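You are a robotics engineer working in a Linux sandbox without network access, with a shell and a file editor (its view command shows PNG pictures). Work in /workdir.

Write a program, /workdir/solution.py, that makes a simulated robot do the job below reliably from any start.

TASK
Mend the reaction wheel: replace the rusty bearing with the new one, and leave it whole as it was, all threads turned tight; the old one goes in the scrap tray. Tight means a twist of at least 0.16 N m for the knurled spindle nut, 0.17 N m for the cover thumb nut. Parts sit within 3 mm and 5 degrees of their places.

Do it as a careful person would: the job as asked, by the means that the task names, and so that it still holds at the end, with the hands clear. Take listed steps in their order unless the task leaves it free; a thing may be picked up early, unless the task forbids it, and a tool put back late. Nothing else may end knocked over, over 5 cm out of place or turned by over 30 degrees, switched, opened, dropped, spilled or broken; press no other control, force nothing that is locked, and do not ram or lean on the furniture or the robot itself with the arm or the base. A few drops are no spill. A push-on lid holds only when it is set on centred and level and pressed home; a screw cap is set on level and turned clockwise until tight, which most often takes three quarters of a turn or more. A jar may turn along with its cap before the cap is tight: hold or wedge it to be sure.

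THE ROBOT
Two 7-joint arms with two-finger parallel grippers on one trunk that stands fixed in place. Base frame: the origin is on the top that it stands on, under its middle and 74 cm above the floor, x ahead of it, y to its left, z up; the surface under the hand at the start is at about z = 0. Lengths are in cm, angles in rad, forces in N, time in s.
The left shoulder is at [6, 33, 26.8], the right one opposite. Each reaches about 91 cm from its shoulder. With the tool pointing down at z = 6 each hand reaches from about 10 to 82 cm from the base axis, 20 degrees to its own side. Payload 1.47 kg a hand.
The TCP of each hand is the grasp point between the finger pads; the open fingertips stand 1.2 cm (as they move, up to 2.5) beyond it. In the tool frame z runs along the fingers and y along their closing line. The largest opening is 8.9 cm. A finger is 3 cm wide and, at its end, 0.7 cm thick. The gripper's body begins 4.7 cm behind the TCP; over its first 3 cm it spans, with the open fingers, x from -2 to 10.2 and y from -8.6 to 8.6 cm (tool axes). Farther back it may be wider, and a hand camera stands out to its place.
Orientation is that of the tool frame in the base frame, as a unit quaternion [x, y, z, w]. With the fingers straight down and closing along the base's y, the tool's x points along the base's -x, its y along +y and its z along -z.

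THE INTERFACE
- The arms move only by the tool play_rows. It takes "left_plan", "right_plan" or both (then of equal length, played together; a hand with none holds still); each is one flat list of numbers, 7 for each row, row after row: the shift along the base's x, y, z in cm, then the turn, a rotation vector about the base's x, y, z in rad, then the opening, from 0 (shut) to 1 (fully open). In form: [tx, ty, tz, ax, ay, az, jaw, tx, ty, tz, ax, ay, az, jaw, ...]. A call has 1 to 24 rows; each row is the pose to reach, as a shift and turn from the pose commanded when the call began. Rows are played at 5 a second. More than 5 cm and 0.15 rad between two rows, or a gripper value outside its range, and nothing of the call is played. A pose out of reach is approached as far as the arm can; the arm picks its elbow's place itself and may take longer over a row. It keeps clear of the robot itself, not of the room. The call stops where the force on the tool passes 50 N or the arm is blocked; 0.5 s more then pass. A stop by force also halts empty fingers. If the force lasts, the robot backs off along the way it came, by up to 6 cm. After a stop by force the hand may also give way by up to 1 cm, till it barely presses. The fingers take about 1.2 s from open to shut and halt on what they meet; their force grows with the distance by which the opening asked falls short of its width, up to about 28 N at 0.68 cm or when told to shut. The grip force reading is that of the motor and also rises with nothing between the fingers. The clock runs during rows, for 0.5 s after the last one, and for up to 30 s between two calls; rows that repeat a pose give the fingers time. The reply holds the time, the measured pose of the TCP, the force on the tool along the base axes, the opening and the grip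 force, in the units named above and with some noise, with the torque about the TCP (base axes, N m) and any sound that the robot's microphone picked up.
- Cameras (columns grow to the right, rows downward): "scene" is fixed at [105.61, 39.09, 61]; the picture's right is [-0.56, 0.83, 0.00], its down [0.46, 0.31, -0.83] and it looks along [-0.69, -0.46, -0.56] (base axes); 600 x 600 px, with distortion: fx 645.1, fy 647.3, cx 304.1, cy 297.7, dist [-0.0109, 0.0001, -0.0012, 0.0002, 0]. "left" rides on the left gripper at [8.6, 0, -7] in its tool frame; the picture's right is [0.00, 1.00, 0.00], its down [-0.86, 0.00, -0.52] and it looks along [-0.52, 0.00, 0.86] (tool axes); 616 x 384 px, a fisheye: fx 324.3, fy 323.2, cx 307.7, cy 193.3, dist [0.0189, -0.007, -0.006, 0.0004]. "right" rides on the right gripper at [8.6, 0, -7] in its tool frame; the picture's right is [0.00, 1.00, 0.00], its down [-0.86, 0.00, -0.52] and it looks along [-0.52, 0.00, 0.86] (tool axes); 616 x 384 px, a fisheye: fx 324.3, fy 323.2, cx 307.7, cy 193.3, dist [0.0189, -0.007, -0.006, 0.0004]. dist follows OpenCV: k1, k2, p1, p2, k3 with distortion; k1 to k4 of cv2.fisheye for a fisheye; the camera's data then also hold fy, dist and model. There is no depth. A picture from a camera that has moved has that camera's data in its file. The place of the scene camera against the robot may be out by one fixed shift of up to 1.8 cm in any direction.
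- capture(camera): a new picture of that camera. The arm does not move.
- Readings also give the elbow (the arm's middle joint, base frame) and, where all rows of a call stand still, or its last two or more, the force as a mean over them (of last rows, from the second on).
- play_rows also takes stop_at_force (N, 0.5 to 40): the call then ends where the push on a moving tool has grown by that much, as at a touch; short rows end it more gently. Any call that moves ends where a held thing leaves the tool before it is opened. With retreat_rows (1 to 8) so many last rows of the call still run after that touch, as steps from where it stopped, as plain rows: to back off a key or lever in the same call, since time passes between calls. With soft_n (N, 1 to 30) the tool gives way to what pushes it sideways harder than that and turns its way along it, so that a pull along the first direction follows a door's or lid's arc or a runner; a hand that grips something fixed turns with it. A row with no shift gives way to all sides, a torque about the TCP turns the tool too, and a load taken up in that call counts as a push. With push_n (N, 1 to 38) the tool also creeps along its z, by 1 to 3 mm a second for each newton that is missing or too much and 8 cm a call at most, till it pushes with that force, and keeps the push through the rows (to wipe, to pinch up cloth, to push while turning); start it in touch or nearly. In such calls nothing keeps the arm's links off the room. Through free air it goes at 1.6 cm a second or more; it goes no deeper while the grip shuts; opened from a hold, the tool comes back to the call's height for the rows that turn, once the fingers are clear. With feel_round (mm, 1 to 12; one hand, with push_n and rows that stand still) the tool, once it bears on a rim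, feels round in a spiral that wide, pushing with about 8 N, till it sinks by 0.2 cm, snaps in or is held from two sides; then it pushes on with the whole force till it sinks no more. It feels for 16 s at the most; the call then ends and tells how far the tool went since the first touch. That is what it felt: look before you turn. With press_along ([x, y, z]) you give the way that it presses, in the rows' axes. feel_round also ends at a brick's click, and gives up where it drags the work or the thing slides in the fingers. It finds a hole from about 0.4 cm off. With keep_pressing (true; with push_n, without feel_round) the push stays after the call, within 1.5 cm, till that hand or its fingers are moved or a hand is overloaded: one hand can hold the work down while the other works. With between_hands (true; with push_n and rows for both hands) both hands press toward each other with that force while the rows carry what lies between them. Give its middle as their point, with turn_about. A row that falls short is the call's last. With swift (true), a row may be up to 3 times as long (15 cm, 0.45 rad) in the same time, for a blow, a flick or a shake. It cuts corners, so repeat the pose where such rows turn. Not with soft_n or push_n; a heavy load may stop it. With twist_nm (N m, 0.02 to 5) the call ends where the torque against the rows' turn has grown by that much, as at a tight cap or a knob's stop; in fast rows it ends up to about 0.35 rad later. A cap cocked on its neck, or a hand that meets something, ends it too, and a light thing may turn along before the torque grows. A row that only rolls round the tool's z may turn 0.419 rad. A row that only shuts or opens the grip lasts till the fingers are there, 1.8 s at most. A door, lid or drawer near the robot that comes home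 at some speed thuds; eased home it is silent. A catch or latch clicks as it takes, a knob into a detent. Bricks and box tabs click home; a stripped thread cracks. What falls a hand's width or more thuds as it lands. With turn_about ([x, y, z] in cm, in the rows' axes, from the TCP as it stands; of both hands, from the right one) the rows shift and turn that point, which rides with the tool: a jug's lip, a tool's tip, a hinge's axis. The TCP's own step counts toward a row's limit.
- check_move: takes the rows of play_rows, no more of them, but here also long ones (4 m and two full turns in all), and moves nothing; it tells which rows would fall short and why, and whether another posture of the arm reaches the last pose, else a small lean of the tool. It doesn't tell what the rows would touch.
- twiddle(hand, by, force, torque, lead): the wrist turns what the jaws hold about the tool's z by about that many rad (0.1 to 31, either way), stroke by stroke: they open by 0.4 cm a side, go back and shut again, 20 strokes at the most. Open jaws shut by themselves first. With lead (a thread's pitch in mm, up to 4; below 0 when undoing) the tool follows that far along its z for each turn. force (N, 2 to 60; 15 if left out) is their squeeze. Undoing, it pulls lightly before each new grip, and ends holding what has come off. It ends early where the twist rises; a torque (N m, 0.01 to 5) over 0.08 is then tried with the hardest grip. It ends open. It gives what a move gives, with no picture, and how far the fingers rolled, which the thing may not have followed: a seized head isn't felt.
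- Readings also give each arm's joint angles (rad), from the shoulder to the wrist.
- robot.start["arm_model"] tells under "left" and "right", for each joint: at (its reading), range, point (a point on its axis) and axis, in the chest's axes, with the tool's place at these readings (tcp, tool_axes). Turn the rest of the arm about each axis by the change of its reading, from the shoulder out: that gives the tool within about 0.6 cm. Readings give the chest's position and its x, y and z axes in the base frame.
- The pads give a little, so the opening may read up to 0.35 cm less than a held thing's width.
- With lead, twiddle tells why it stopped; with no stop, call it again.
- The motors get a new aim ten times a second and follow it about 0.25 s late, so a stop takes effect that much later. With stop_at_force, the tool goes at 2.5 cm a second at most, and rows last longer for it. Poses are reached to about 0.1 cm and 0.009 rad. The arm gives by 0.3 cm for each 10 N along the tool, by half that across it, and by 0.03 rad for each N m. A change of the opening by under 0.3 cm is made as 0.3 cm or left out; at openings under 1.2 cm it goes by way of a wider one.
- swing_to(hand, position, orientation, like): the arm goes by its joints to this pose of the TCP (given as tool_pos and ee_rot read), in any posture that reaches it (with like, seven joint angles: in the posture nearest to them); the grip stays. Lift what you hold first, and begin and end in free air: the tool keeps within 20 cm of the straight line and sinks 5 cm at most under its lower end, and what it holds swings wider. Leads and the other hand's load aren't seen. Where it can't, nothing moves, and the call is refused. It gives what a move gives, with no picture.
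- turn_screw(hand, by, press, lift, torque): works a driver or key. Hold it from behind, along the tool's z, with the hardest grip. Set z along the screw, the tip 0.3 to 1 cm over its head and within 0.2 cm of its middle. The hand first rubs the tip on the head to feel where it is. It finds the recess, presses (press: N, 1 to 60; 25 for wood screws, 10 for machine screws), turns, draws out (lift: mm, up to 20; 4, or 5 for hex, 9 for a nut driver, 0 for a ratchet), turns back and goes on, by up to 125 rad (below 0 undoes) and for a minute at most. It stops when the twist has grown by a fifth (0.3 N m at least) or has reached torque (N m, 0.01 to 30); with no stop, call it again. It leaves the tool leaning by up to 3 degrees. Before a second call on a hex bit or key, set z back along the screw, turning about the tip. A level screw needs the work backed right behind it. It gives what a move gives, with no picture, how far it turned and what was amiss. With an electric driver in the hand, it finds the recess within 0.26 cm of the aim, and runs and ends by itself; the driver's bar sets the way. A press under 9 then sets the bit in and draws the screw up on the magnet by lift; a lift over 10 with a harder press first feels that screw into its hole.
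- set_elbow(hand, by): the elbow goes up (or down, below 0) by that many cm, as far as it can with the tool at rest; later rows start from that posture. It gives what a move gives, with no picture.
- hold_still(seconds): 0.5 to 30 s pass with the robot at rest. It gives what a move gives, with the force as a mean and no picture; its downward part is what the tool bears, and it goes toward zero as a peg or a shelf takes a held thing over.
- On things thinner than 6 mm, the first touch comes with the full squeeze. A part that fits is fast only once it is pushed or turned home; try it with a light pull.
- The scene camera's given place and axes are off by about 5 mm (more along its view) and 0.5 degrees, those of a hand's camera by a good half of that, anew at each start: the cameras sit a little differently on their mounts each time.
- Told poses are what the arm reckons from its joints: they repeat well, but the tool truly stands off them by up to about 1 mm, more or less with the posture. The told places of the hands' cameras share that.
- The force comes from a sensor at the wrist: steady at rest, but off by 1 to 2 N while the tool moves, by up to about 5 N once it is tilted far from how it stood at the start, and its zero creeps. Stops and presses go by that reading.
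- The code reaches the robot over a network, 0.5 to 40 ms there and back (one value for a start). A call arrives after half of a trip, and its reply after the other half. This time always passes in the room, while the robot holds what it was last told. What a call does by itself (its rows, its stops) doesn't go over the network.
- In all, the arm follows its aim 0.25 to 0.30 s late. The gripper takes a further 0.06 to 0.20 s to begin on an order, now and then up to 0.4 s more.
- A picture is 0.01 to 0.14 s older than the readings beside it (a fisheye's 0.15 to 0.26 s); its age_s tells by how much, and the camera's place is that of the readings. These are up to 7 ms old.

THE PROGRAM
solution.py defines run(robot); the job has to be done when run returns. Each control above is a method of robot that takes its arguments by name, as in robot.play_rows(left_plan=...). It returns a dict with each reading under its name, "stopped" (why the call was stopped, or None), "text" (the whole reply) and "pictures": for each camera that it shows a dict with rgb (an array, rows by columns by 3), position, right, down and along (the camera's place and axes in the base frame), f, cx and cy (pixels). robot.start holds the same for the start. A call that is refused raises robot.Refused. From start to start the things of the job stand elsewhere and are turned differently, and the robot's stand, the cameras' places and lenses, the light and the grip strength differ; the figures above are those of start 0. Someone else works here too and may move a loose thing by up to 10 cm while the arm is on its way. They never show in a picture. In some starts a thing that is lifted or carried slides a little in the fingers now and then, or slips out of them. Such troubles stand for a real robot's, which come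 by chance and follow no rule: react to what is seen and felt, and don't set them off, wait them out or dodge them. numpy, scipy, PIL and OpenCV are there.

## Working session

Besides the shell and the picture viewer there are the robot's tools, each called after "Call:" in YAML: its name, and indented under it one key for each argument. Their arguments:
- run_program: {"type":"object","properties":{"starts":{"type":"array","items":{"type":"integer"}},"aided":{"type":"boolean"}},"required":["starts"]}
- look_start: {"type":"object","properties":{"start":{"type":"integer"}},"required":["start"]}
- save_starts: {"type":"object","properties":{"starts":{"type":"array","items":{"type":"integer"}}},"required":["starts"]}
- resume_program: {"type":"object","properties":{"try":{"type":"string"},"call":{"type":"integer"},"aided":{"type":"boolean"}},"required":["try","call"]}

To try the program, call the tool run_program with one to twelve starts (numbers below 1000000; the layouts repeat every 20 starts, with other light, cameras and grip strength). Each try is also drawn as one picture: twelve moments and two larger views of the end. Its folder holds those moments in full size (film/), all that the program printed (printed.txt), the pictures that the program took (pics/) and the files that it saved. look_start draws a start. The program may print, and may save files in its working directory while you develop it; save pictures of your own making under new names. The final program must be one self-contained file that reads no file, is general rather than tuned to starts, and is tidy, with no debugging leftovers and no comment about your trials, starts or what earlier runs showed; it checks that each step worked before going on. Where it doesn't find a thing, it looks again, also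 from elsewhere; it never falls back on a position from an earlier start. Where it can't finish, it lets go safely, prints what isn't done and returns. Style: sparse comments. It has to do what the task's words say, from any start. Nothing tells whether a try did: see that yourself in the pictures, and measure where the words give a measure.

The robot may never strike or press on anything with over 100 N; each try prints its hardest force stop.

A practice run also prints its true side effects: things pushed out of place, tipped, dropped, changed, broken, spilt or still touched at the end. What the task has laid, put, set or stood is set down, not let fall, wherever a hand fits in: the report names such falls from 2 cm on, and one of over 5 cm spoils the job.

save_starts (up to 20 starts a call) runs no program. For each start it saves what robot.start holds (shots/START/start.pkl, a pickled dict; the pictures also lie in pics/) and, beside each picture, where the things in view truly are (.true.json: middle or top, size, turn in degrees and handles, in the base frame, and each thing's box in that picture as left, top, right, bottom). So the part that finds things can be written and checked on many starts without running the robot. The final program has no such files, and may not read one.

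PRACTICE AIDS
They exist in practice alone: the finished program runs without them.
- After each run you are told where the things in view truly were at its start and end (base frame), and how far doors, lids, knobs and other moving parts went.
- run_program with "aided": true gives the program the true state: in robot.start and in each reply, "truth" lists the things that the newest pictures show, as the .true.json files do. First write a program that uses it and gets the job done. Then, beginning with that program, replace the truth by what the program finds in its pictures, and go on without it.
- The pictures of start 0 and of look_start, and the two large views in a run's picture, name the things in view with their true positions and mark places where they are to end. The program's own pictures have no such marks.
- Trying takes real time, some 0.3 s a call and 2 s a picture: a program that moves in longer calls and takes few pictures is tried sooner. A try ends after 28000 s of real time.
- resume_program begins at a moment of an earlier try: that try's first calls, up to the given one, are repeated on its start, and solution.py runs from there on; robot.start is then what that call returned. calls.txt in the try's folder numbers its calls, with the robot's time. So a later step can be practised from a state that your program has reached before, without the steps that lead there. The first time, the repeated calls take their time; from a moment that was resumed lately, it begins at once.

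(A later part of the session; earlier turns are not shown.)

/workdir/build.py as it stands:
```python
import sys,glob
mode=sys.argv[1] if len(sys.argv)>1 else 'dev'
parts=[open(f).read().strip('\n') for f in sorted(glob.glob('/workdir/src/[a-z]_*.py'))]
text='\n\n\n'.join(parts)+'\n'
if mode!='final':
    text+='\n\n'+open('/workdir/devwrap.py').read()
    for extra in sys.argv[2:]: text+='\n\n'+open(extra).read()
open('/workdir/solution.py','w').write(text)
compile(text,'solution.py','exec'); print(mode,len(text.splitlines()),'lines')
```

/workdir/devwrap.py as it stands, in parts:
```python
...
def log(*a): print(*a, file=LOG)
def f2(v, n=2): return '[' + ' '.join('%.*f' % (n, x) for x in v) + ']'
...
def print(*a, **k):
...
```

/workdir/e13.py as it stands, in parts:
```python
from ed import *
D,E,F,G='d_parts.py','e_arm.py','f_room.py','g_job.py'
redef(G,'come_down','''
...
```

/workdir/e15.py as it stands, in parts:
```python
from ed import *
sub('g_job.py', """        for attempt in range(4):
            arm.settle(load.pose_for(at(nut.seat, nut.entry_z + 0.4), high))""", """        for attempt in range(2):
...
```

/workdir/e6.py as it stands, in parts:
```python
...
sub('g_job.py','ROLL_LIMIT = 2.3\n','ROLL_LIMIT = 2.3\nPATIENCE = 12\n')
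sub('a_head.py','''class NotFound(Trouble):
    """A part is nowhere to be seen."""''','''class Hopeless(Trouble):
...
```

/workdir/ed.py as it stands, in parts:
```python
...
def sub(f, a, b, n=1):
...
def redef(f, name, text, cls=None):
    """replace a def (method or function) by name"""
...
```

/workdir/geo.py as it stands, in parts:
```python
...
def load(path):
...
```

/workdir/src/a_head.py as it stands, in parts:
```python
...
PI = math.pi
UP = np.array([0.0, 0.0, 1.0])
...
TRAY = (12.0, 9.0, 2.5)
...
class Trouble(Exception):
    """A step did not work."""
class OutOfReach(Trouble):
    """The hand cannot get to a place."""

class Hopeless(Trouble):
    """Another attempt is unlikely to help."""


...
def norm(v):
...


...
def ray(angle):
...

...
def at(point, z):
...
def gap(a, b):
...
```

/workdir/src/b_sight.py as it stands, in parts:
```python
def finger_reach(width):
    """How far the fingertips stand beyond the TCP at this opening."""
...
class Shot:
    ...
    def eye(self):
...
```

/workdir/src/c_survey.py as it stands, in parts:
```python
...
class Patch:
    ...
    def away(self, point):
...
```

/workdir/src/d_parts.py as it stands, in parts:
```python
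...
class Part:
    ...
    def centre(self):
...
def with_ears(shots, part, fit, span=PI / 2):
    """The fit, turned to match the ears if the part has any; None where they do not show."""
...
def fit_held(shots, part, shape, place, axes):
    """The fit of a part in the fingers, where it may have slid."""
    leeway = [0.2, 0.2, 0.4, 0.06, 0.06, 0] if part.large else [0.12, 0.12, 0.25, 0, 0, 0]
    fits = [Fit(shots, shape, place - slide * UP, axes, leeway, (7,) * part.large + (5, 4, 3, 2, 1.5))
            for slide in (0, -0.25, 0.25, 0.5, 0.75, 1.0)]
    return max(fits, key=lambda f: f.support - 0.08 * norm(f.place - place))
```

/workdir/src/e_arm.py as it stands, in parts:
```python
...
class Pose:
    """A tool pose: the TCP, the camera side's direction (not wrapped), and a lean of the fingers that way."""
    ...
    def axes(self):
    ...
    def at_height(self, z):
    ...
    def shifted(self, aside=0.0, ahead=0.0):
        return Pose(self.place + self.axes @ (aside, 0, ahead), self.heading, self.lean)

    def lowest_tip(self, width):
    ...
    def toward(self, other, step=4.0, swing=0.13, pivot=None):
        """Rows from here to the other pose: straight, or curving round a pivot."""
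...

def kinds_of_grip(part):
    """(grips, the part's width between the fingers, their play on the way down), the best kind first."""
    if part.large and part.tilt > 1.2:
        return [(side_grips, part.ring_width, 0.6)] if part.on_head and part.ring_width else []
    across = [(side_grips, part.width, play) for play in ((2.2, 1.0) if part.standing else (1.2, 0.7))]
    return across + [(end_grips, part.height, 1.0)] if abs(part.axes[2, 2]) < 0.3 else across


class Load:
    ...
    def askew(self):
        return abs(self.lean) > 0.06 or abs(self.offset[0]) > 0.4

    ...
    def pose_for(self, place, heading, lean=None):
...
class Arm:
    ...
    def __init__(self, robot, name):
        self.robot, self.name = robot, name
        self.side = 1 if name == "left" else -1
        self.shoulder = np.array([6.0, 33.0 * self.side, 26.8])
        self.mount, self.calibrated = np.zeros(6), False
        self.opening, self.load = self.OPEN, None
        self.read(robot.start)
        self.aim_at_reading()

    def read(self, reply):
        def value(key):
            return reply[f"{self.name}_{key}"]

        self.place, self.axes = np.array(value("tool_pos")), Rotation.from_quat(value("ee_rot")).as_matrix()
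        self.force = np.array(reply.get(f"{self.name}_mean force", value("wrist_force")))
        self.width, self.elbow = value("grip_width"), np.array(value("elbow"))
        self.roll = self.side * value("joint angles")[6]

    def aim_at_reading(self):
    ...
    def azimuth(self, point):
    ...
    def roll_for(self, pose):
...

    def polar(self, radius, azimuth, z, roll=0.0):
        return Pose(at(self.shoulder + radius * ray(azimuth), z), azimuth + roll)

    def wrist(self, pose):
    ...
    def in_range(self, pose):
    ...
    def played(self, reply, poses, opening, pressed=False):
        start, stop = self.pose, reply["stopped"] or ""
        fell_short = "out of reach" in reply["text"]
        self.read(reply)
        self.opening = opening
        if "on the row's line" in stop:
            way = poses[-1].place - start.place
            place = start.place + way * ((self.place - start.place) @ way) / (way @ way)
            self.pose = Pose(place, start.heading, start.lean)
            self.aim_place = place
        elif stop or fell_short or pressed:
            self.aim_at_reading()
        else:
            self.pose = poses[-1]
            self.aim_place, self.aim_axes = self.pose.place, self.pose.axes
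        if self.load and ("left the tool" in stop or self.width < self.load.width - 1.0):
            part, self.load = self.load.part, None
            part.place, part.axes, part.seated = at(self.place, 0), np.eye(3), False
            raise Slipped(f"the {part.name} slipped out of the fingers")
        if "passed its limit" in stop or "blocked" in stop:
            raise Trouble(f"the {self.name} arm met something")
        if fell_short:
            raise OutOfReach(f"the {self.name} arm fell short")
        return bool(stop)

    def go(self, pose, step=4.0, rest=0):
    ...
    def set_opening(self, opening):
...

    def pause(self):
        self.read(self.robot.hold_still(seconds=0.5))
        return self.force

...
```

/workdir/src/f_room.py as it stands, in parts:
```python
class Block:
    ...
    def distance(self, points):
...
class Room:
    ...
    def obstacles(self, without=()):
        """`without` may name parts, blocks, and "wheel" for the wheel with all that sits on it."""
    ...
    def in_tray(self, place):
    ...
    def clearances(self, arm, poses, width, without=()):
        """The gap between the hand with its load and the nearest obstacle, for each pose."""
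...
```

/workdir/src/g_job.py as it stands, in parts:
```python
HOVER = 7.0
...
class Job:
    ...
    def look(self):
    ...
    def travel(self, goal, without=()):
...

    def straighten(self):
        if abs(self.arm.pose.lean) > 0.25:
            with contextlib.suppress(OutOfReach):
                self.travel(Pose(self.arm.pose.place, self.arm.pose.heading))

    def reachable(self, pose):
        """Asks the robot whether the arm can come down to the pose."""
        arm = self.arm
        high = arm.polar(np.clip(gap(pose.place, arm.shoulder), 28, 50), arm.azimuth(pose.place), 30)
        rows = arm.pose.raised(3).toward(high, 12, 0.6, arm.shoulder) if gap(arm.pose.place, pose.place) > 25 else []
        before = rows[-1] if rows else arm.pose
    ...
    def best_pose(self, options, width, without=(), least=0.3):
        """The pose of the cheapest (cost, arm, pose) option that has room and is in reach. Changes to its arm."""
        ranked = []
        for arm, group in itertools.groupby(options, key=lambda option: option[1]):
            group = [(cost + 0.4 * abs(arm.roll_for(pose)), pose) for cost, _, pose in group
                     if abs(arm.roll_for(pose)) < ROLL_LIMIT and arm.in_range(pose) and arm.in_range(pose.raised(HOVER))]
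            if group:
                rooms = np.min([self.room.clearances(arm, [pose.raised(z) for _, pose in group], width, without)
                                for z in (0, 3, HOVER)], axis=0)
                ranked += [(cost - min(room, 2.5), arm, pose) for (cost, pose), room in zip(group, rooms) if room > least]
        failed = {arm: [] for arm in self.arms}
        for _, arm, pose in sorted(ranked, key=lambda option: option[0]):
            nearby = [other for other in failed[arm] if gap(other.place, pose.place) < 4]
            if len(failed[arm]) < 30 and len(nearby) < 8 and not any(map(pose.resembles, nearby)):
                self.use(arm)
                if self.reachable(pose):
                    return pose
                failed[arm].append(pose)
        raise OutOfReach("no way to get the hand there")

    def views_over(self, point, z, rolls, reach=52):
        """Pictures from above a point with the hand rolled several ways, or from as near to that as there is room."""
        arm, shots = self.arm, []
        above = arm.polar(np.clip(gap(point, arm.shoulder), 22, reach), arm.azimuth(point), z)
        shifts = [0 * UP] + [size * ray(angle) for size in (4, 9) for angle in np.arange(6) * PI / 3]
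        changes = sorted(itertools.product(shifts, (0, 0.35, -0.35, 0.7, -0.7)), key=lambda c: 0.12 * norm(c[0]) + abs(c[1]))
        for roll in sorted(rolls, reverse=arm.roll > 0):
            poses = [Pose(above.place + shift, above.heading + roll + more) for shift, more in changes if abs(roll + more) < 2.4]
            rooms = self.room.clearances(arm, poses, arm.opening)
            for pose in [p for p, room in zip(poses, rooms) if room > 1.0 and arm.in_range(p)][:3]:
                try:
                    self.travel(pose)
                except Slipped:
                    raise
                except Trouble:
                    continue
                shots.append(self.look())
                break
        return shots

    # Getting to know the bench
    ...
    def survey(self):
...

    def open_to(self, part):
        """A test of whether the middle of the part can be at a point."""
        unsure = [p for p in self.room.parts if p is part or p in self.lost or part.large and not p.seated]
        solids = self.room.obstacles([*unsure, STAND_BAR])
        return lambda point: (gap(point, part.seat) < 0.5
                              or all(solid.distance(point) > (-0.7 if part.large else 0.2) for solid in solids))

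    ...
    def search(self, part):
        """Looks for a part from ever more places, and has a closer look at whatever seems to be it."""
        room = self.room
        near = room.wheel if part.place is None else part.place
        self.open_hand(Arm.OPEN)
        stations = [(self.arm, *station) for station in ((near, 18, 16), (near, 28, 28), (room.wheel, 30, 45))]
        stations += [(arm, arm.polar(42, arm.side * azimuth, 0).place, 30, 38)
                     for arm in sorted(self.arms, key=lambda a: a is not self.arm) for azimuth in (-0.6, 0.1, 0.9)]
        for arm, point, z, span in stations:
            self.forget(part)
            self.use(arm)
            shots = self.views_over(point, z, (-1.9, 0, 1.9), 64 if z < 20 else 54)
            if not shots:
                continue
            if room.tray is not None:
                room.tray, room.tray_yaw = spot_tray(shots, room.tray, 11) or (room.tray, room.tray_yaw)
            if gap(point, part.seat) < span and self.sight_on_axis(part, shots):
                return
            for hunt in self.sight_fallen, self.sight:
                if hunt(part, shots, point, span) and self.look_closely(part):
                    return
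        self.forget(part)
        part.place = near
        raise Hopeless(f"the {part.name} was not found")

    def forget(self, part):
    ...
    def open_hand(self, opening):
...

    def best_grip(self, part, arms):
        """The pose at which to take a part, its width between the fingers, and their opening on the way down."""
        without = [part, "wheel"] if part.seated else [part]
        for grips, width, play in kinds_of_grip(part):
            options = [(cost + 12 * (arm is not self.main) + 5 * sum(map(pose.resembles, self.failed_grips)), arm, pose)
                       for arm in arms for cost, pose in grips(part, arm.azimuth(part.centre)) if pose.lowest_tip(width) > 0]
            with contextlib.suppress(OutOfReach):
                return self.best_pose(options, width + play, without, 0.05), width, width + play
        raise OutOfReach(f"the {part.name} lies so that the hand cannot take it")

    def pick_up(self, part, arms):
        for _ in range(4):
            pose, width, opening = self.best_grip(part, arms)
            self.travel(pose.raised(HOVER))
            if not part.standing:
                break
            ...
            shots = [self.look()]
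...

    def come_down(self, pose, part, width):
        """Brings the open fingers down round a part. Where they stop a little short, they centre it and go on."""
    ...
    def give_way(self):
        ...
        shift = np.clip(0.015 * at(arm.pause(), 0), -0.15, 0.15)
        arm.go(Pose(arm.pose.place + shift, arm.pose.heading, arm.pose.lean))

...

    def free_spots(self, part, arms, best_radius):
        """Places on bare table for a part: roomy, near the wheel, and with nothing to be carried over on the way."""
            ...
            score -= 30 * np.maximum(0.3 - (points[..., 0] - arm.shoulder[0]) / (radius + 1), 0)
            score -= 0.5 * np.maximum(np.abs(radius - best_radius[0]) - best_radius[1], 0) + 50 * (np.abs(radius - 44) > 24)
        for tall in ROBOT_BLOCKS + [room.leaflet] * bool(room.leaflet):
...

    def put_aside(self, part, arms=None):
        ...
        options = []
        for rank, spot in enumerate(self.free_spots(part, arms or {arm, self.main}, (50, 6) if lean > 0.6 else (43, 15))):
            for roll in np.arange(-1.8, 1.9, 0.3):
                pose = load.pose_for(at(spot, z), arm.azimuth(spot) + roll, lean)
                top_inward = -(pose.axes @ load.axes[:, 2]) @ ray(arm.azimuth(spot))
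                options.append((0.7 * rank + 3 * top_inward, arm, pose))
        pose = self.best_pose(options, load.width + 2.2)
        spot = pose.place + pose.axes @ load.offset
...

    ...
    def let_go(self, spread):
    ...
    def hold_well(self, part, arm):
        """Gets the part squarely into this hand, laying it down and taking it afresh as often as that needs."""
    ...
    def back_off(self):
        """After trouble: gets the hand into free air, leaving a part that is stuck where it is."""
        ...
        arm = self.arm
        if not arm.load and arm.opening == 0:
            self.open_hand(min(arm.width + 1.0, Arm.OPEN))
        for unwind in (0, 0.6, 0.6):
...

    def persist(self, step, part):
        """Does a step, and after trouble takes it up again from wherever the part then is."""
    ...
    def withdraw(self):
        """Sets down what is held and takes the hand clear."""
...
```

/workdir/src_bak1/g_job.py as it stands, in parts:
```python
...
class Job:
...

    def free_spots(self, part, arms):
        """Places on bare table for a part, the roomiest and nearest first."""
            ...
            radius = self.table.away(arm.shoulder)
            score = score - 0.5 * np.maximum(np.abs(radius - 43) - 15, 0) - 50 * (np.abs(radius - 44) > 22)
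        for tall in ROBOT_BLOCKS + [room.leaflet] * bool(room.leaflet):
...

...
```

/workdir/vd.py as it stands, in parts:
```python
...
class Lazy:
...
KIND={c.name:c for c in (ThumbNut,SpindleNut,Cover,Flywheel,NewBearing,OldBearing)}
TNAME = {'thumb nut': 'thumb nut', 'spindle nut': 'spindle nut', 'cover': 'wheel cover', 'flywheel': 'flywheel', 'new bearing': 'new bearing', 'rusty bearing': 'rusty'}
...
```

View /workdir/v/a.png

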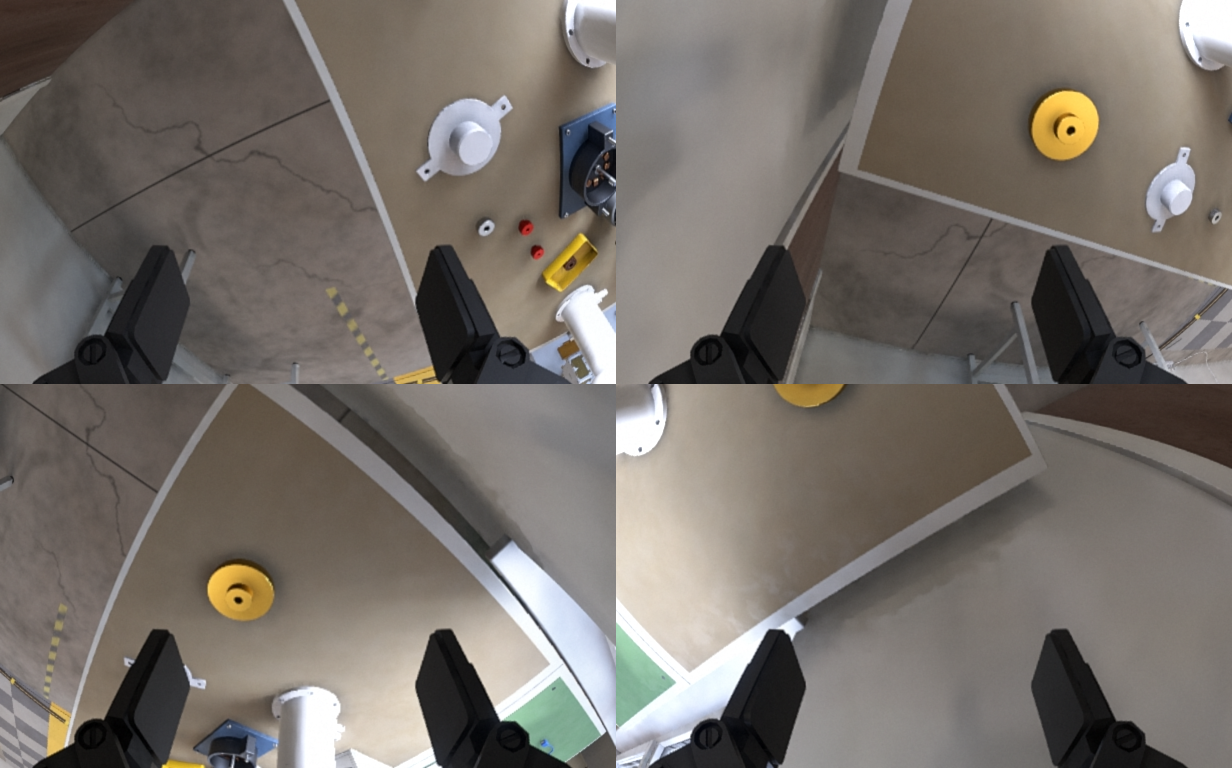

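```bash
cd /workdir && cat x_res.py x_par.py; cat > e16.py <<'EOF'
from ed import *
# posture
sub('e_arm.py', """        self.read(robot.start)
        self.aim_at_reading()
""", """        self.home = [*robot.start[f"{name}_joint angles"][:6], 0.0]
        self.read(robot.start)
        self.aim_at_reading()
""")
sub('e_arm.py', """        self.roll = self.side * value("joint angles")[6]
""", """        self.bend, self.roll = value("joint angles")[5], self.side * value("joint angles")[6]
""")
sub('e_arm.py', """    def pause(self):""", """    def reset_posture(self):
        \"\"\"Goes high up and swings by the joints into the posture that the arm began with.\"\"\"
        with contextlib.suppress(OutOfReach):
            self.go(self.pose.at_height(34))
        goal = self.polar(np.clip(gap(self.place, self.shoulder), 30, 48), self.azimuth(self.place), 36)
        if self.place[2] > 25:
            self.read(self.robot.swing_to(hand=self.name, position=goal.place.tolist(), like=self.home,
                                          orientation=Rotation.from_matrix(goal.axes).as_quat().tolist()))
            self.aim_at_reading()

    def pause(self):""")
redef('g_job.py', 'straighten', '''
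    def straighten(self):
        """Lets the hand hang straight, with the wrist bent the usual way."""
        arm = self.arm
        if abs(arm.pose.lean) > 0.25:
            with contextlib.suppress(OutOfReach):
                self.travel(Pose(arm.pose.place, arm.pose.heading))
        if arm.bend < 0:
            arm.reset_posture()
''')
# lay down leaning sideways
sub('g_job.py', "def free_spots(self, part, arms, best_radius):", "def free_spots(self, part, arms):")
sub('g_job.py', "0.5 * np.maximum(np.abs(radius - best_radius[0]) - best_radius[1], 0)", "0.5 * np.maximum(np.abs(radius - 43) - 15, 0)")
sub('g_job.py', """        for rank, spot in enumerate(self.free_spots(part, arms or {arm, self.main}, (50, 6) if lean > 0.6 else (43, 15))):
            for roll in np.arange(-1.8, 1.9, 0.3):
                pose = load.pose_for(at(spot, z), arm.azimuth(spot) + roll, lean)
                top_inward = -(pose.axes @ load.axes[:, 2]) @ ray(arm.azimuth(spot))
                options.append((0.7 * rank + 3 * top_inward, arm, pose))
""", """        for rank, spot in enumerate(self.free_spots(part, arms or {arm, self.main})):
            options += [(0.7 * rank, arm, load.pose_for(at(spot, z), arm.azimuth(spot) + roll, lean))
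                        for roll in np.arange(-1.8, 1.9, 0.3)]
""")
sub('g_job.py', "group = [(cost + 0.4 * abs(arm.roll_for(pose)), pose) for cost, _, pose in group", "group = [(cost + arm.strain(pose), pose) for cost, _, pose in group")
sub('e_arm.py', """    def polar(self, radius""", """    def strain(self, pose):
        \"\"\"A cost for rolling far, and for leaning outward, which straightens the wrist.\"\"\"
        roll = abs(self.roll_for(pose))
        return 0.4 * roll + 10 * max(pose.lean - 0.4, 0) * max(1.3 - roll, 0)

    def polar(self, radius""")
# slides
sub('d_parts.py', "for slide in (0, -0.25, 0.25, 0.5, 0.75, 1.0)]", "for slide in np.arange(-0.25, min(part.height, 2.6), 0.25)]")
sub('e_arm.py', "return abs(self.lean) > 0.06 or abs(self.offset[0]) > 0.4", "return abs(self.lean) > 0.06 or abs(self.offset[0]) > 0.4 or self.offset[2] > self.part.grip + 0.8")
# keep to known table
sub('g_job.py', """    def open_to(self, part):""", """    def on_bench(self, point):
        return gap(point, self.room.wheel) < 36 or self.table_room[self.table.away(point) < 5].any()

    def open_to(self, part):""")
sub('g_job.py', """        return lambda point: (gap(point, part.seat) < 0.5
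                              or all(solid.distance(point) > (-0.7 if part.large else 0.2) for solid in solids))""",
"""        return lambda point: gap(point, part.seat) < 0.5 or self.on_bench(point) and all(
            solid.distance(point) > (-0.7 if part.large else 0.2) for solid in solids)""")
sub('g_job.py', """        for arm, point, z, span in stations:
            self.forget(part)""", """        for arm, point, z, span in [station for station in stations if self.on_bench(station[1])]:
            self.forget(part)""")
sub('g_job.py', """                try:
                    self.travel(pose)
                except Slipped:
                    raise
                except Trouble:
                    continue
                shots.append(self.look())
                break
""", """                with contextlib.suppress(OutOfReach):
                    self.travel(pose)
                    shots.append(self.look())
                    break
""")
EOF
python3 e16.py; grep -n "views_over" src/g_job.py
```

```text
# resume: RES = (run, state call, index of first step, lost part attr)
def real_run(robot):
    run_, call, first, lost = RES
    job = load_state(f'/workdir/runs/{run_}/state_{call}.pkl'); JOB[0] = job; job.robot = robot
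    for a in job.arms:
        a.robot = robot; a.read(robot.start); a.aim_at_reading(); a.load = None; a.opening = a.width
    steps = job.steps()[first:LAST]
    if lost:
        part = steps[0][2]; job.lost.add(part); part.place, part.seated = at(job.arm.place, 0), False; job.something_fell = True
    try:
        job.back_off()
        while steps:
            job.persist(*steps[0][1:]); steps.pop(0)
    except Trouble as t: print('Stopped', t)
    job.withdraw()
RES=('027_start100',194,4,False); LAST=8
82:    def views_over(self, point, z, rolls, reach=52):
129:        high = self.views_over(room.wheel, 34, (-2.2, -0.75, 0.75, 2.2), 48)
202:                shots += self.views_over(room.wheel, z, [roll], 66)
260:            shots = self.views_over(point, z, (-1.9, 0, 1.9), 64 if z < 20 else 54)
280:        shots = self.views_over(centre, centre[2] + (12 if part.large else 9), (-1.7, 0, 1.7), 66)
291:            shots = self.views_over(point, z, (-1.9, 0, 1.9))
546:            shots = self.views_over(room.tray, 17, (-1.2, 1.2), 64) if again else shots
759:            shots = self.views_over(part.seat, part.seat_z + part.grip + HOVER + 2, (-1.2, 1.2), 66) if again else [self.look()]
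```

```bash
cd /workdir && cat > e17.py <<'EOF'
from ed import *
sub('a_head.py', '''class Hopeless(Trouble):''', '''class Bumped(Trouble):
    """The arm ran into something."""


class Hopeless(Trouble):''')
sub('e_arm.py', 'raise Trouble(f"the {self.name} arm met something")', 'raise Bumped(f"the {self.name} arm met something")')
sub('g_job.py', """                with contextlib.suppress(OutOfReach):
                    self.travel(pose)
                    shots.append(self.look())
                    break
""", """                try:
                    self.travel(pose)
                except OutOfReach:
                    continue
                except Bumped:
                    return shots
                shots.append(self.look())
                break
""")
sub('e_arm.py', '''def kinds_of_grip(part):''', '''def rough_grips(part, azimuth):
    """(cost, pose) for the ways to pinch a small part without regard to how it lies."""
    floor = part.centre[2] - part.radius * math.sin(part.tilt) - part.height / 2 * abs(math.cos(part.tilt))
    for roll, lean, aside in itertools.product(np.arange(-2.1, 2.2, 0.15), (0, 0.35, 0.7, -0.35), (0, -1, 1)):
        pose = Pose(part.centre, azimuth + roll, lean).shifted(aside)
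        ahead = (pose.lowest_tip(part.width) - floor - 0.25) / math.cos(lean)
        if ahead + finger_reach(part.width) > 0.3:
            yield 4 * abs(lean) + abs(aside), pose.shifted(ahead=ahead)


def kinds_of_grip(part):''')
redef('g_job.py', 'best_grip', '''
    def grip_pose(self, part, arms, grips, width, opening):
        options = [(cost + 12 * (arm is not self.main) + 5 * sum(map(pose.resembles, self.failed_grips)), arm, pose)
                   for arm in arms for cost, pose in grips(part, arm.azimuth(part.centre)) if pose.lowest_tip(width) > 0]
        return self.best_pose(options, opening, [part, "wheel"] if part.seated else [part], 0.05)

    def plan_grip(self, part, arms):
        """The pose at which to take a part, its width between the fingers, and their opening on the way down."""
        for grips, width, play in kinds_of_grip(part):
            with contextlib.suppress(OutOfReach):
                return self.grip_pose(part, arms, grips, width, width + play), width, width + play
        if len(arms) > 1 and not (part.large or part.seated):
            self.drag_clear(part)
        raise OutOfReach(f"the {part.name} lay so that the hand could not take it")

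    def drag_clear(self, part):
        """Pinches a small part anyhow and slides it a little way, to where there is more room or better reach."""
        width = math.hypot(part.width, part.height)
        pose = self.grip_pose(part, self.arms, rough_grips, part.width, width + 0.6)
        arm = self.arm

        def merit(shift):
            rooms = self.room.clearances(arm, [pose.moved(k * shift) for k in (0.2, 0.5, 1)], width, [part])
            return np.minimum(rooms, 3).sum() + 10 * min(*rooms, 0) - max(abs(gap(pose.place + shift, arm.shoulder) - 43), 15)

        shift = max((5 * ray(angle) for angle in np.arange(24) * PI / 12), key=merit)
        self.travel(pose.raised(HOVER))
        self.open_hand(width + 0.6)
        self.come_down(pose, part, width)
        self.lost.add(part)
        arm.play([arm.pose] * 2, [0, 0])
        arm.play(arm.pose.toward(arm.pose.moved(shift), 0.5), stop_at_force=10)
        part.place = part.place + shift
        self.let_go(1.0)
''')
sub('g_job.py', "self.best_grip(part, arms)", "self.plan_grip(part, arms)")
redef('e_arm.py', 'raised', '''
    def moved(self, shift):
        return Pose(self.place + shift, self.heading, self.lean)

    def raised(self, by):
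        return self.moved(by * UP)
''')
sub('e_arm.py', "return Pose(self.place + self.axes @ (aside, 0, ahead), self.heading, self.lean)", "return self.moved(self.axes @ (aside, 0, ahead))")
sub('g_job.py', "arm.go(Pose(arm.pose.place + shift, arm.pose.heading, arm.pose.lean))", "arm.go(arm.pose.moved(shift))")
sub('g_job.py', """        if not arm.load and arm.opening == 0:
            self.open_hand""", """        with contextlib.suppress(OutOfReach):
            arm.play([arm.pose])
        if not arm.load and arm.opening == 0:
            self.open_hand""")
EOF
python3 e17.py; python3 build.py dev; cat vd.py | head -60; cat off.py
```

```text
dev 2245 lines
# offline helpers for vision work
import glob, json, os, sys, time, pickle
for _f in sorted(glob.glob('/workdir/src/[a-d]_*.py')): exec(compile(open(_f).read(),_f,'exec'))
from PIL import Image, ImageDraw
np.set_printoptions(precision=3,suppress=True,linewidth=170)
_o=pickle.load(open('/workdir/shots/0/start.pkl','rb')); _p=_o['pictures']['left']
_Rt=Rotation.from_quat(_o['left_ee_rot']).as_matrix()
CAM_AX=np.array([[0,1,0],[-0.8572,0,-0.515],[-0.515,0,0.8572]]); CAM_P=np.round((np.array(_p['position'])-_o['left_tool_pos'])@_Rt,2)
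def shot(path,mount=None,width=8.88):
    d=json.load(open(path.replace('.png','.json'))); d['rgb']=np.array(Image.open(path).convert('RGB'))
    A=np.array([d['right'],d['down'],d['along']]); Rt=A.T@CAM_AX
    s=Shot(d,np.array(d['position'])-Rt@CAM_P,Rt,width,np.zeros(6) if mount is None else mount); s.path=path
    return s
def draw(s,things=(),mask=False,scale=2,crop=None,text=''):
    im=s.rgb.copy()
    if mask:
        X,Y=np.meshgrid(np.arange(-60,60,0.25),np.arange(-60,60,0.25)); P=np.stack([X+s.eye[0],Y+s.eye[1],0*X+s.eye[2]-30],-1)
        uv=s.project(P); ok=s.shows(P,uv); ins=(uv[...,0]>4)&(uv[...,0]<610)&(uv[...,1]>4)&(uv[...,1]<379)
        q=uv[ins&~ok].round().astype(int); im[q[:,1],q[:,0],1]=160
    im=Image.fromarray(im).resize((616*scale,384*scale),Image.BICUBIC); D=ImageDraw.Draw(im); allp=[]
    for shape,place,axes in things:
        loc,w=shape.edges((s.eye-place)@axes); P=place+loc@axes.T; uv=s.project(P); ok=s.shows(P,uv)
        for u,v in (uv[ok]+0.5)*scale: D.ellipse([u-1,v-1,u+0.5,v+0.5],fill=(0,255,0)); allp.append((u,v))
    if crop and allp:
        c=(np.min(allp,0)+np.max(allp,0))/2; im=im.crop((int(c[0]-crop/2),int(c[1]-crop/2),int(c[0]+crop/2),int(c[1]+crop/2)))
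    ImageDraw.Draw(im).text((3,3),text or '/'.join(s.path.split('/')[-3::2]),fill=(255,255,0))
    return im
def sheet(ims,cols=3,out='/workdir/v/a.png'):
    w=max(i.width for i in ims);h=max(i.height for i in ims); W=Image.new('RGB',(w*cols,h*((len(ims)+cols-1)//cols)))
    for k,i in enumerate(ims): W.paste(i,((k%cols)*w,(k//cols)*h))
    W.save(out)
def surveys():
    for d in sorted(glob.glob('/workdir/runs/01[45]_start*'),key=lambda d:int(d.split('start')[-1])):
        T=json.load(open(d+'/truth.json')); T.setdefault('scrap tray',[dict(centre=[*T['scrap'][0]['top'][:2],1.3],yaw=T['scrap'][0]['yaw'])] if 'scrap' in T else [dict(centre=[76,-8.7,1.3],yaw=0)]); T.setdefault('leaflet',[dict(centre=[-19.1,-4,13.3],yaw=90)]); M={'left':np.zeros(6),'right':np.zeros(6)}
        F=[f for f in sorted(glob.glob(d+'/pics/*t.png'))]
        S=[shot(f,M[f.split('_')[-1][:-4]]) for f in F]
        yield int(d.split('start')[-1]),T,S[:10],S[10:]
import resource; resource.setrlimit(resource.RLIMIT_AS,(3<<30,3<<30))
class Lazy:
    def __init__(s,d):
        s.M=M=pickle.load(open(f'/workdir/runs/{d}/shots.pkl','rb')); s.files=[]
        files=sorted(glob.glob(f'/workdir/runs/{d}/pics/*t.png'),key=lambda f:int(f.split('/')[-1].split('_')[0])); files=[f for f in files if not f.split('/')[-1].startswith('000_')]
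        eyes=np.array([json.load(open(f.replace('.png','.json')))['position'] for f in files]); free=np.ones(len(files),bool)
        for m in M:
            k=np.flatnonzero(free&(np.abs(eyes-m['eye']).max(1)<1e-6)) if len(files) else []
            s.files.append(files[k[0]] if len(k) else None); free[k[:1]]=False
    def __len__(s): return len(s.M)
    def __getitem__(s,i):
        if isinstance(i,slice): return [s[j] for j in range(*i.indices(len(s)))]
        f,m=s.files[i],s.M[i]
        if f is None: return None
        p=json.load(open(f.replace('.png','.json'))); p['rgb']=np.array(Image.open(f).convert('RGB'))
        mount=next((q['mount'] for q in s.M[::-1] if q['hand']==m['hand']))
        o=Shot(p,m['place'],m['axes'],m['width'],mount); o.path=f; o.meta=m; return o
load_run=Lazy
KIND={c.name:c for c in (ThumbNut,SpindleNut,Cover,Flywheel,NewBearing,OldBearing)}
TNAME = {'thumb nut': 'thumb nut', 'spindle nut': 'spindle nut', 'cover': 'wheel cover', 'flywheel': 'flywheel', 'new bearing': 'new bearing', 'rusty bearing': 'rusty'}
def true_parts(s):
    for t in s.meta['truth'] or []:
        for k,n in TNAME.items():
# offline: load a saved job state
import os, sys
os.makedirs('/tmp/off', exist_ok=True); os.chdir('/tmp/off')
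__name__ = 'solution'
exec(compile(open('/workdir/solution.py').read(), 'solution.py', 'exec'))
import glob
def state(run, call=None):
    f = sorted(glob.glob(f'/workdir/runs/{run}/state_*.pkl'), key=lambda f: int(f.split('_')[-1][:-4]))
    return load_state(f[-1] if call is None else f'/workdir/runs/{run}/state_{call}.pkl')
```

```bash
cd /workdir && cat > t27.py <<'EOF'
exec(open('vd.py').read())
n=0; bad=0; unseen=0
for d in sorted(glob.glob('runs/037_*')+glob.glob('runs/027_*')+glob.glob('runs/028_*')):
    d=d[5:]
    try: S=Lazy(d)
    except Exception as e: continue
    for i,m in enumerate(S.M):
        if not m['load'] or 'check_load' not in m['who'] or not m['truth']: continue
        s=S[i]
        if s is None: continue
        name,off,ax=m['load']; part=KIND[name]()
        place,axes=m['place']+m['axes']@off,m['axes']@ax
        c=[t for t in m['truth'] if TNAME[name] in t['name'] and 'centre' in t]
        if not c: continue
        t=min(c,key=lambda t:norm(np.array(t['centre'])-place))
        if t['tilt']>30 and not part.reversible: continue
        true=np.array(t['centre'])-axes[:,2]*part.height/2
        fit=with_ears([s],part,fit_held([s],part,part.shape,place,axes),0.4); n+=1
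        if fit is None or fit.support<0.35: unseen+=1; print(d,i,name,'unseen',fit and round(fit.support,2),'belief err',place-true,t['tilt'])
        elif norm(fit.place-true)>0.35 or norm(place-true)>0.5: bad+=norm(fit.place-true)>0.35; print(d,i,name,'sup %.2f'%fit.support,'fit err',fit.place-true,'belief err',place-true,t['tilt'])
print(n,bad,unseen)
EOF
timeout 550 python3 t27.py
```

```text
027_start103 29 new bearing sup 0.46 fit err [ 0.244 -0.241  0.189] belief err [ 0.156 -0.269 -0.02 ] 0
028_start135 427 flywheel sup 0.60 fit err [-0.184  0.118 -0.063] belief err [-0.092  0.035  0.64 ] 0
037_start303 75 cover sup 0.72 fit err [0.128 0.037 0.013] belief err [0.029 0.046 0.663] 1
037_start306 34 cover sup 0.79 fit err [-0.061 -0.107  0.069] belief err [-0.009 -0.05   2.31 ] 3
037_start306 35 cover sup 0.76 fit err [ 0.036 -0.038  0.033] belief err [-0.034 -0.04   2.3  ] 0
037_start306 36 cover sup 0.79 fit err [ 0.031 -0.041  0.054] belief err [-0.015 -0.055  2.33 ] 0
037_start306 37 cover sup 0.77 fit err [ 0.075 -0.077  0.043] belief err [ 0.005 -0.061  2.32 ] 0
037_start317 29 cover sup 0.76 fit err [-0.059  0.021  0.005] belief err [-0.033  0.001  1.308] 0
037_start317 61 rusty bearing unseen 0.29 belief err [ 0.005 -0.037 -0.053] 173
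255 1 1
```

```bash
cd /workdir && cat > x_loop.py <<'EOF'
# repeated drops of small parts beside obstacles
import random
def real_run(robot):
    rnd = random.Random(int(robot.start['left_tool_pos'][0] * 1000) + int(robot.start['right_tool_pos'][1] * 77000))
    job = Job(robot); job.survey(); room = job.room; arm = job.main
    def take(p): job.hold_well(p, job.main)
    def drops(part, count):
        try: job.persist(take, part)
        except Trouble as t: print('XX cannot start', t); return
        for k in range(count):
            for _ in range(400):
                solid = rnd.choice([o for o in room.obstacles([part]) if getattr(o, 'top', 0) in (TRAY[2], 1.0) or o is room.leaflet])
                p = at(room.wheel + np.array([rnd.uniform(-35, 35), rnd.uniform(-35, 35), 0]), 0)
                if not (1.0 < solid.distance(p) < 3.5 and job.on_bench(p) and not room.in_tray(p) and gap(p, arm.shoulder) < 66): continue
                pose = arm.load.pose_for(at(p, rnd.uniform(4, 7)), arm.azimuth(p) + rnd.uniform(-1.8, 1.8), rnd.choice((0, 0.3, -0.3, 0.5)))
                if not arm.in_range(pose) or room.clearances(arm, [pose], 5.5)[0] < 0.8: continue
                try: job.travel(pose); break
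                except OutOfReach: continue
                except Slipped: break
            arm.load = None; arm.set_opening(part.width + 2)
            log('   DROP', part.name, 'off row 0 at', f2(arm.place), 'from wheel %.1f' % gap(arm.place, room.wheel))
            part.place, part.axes, part.seated = at(arm.place, 0), np.eye(3), False; job.lost.add(part); job.something_fell = True
            n0 = robot.n
            try: job.back_off(); job.persist(take, part); print('XX ok', part.name, robot.n - n0)
            except Trouble as t:
                print('XX FAILED', part.name, robot.n - n0)
                job.withdraw(); return
        job.persist(job.put_aside, part)
    try:
        drops(job.thumb_nuts[0], 3); drops(job.thumb_nuts[1], 2); drops(job.new, 2)
        job.persist(job.put_aside, job.cover); drops(job.spindle_nut, 3)
    except Trouble as t: print('XX stop', t)
    job.withdraw()
EOF
python3 build.py dev x_loop.py
```

```text
dev 2280 lines
```

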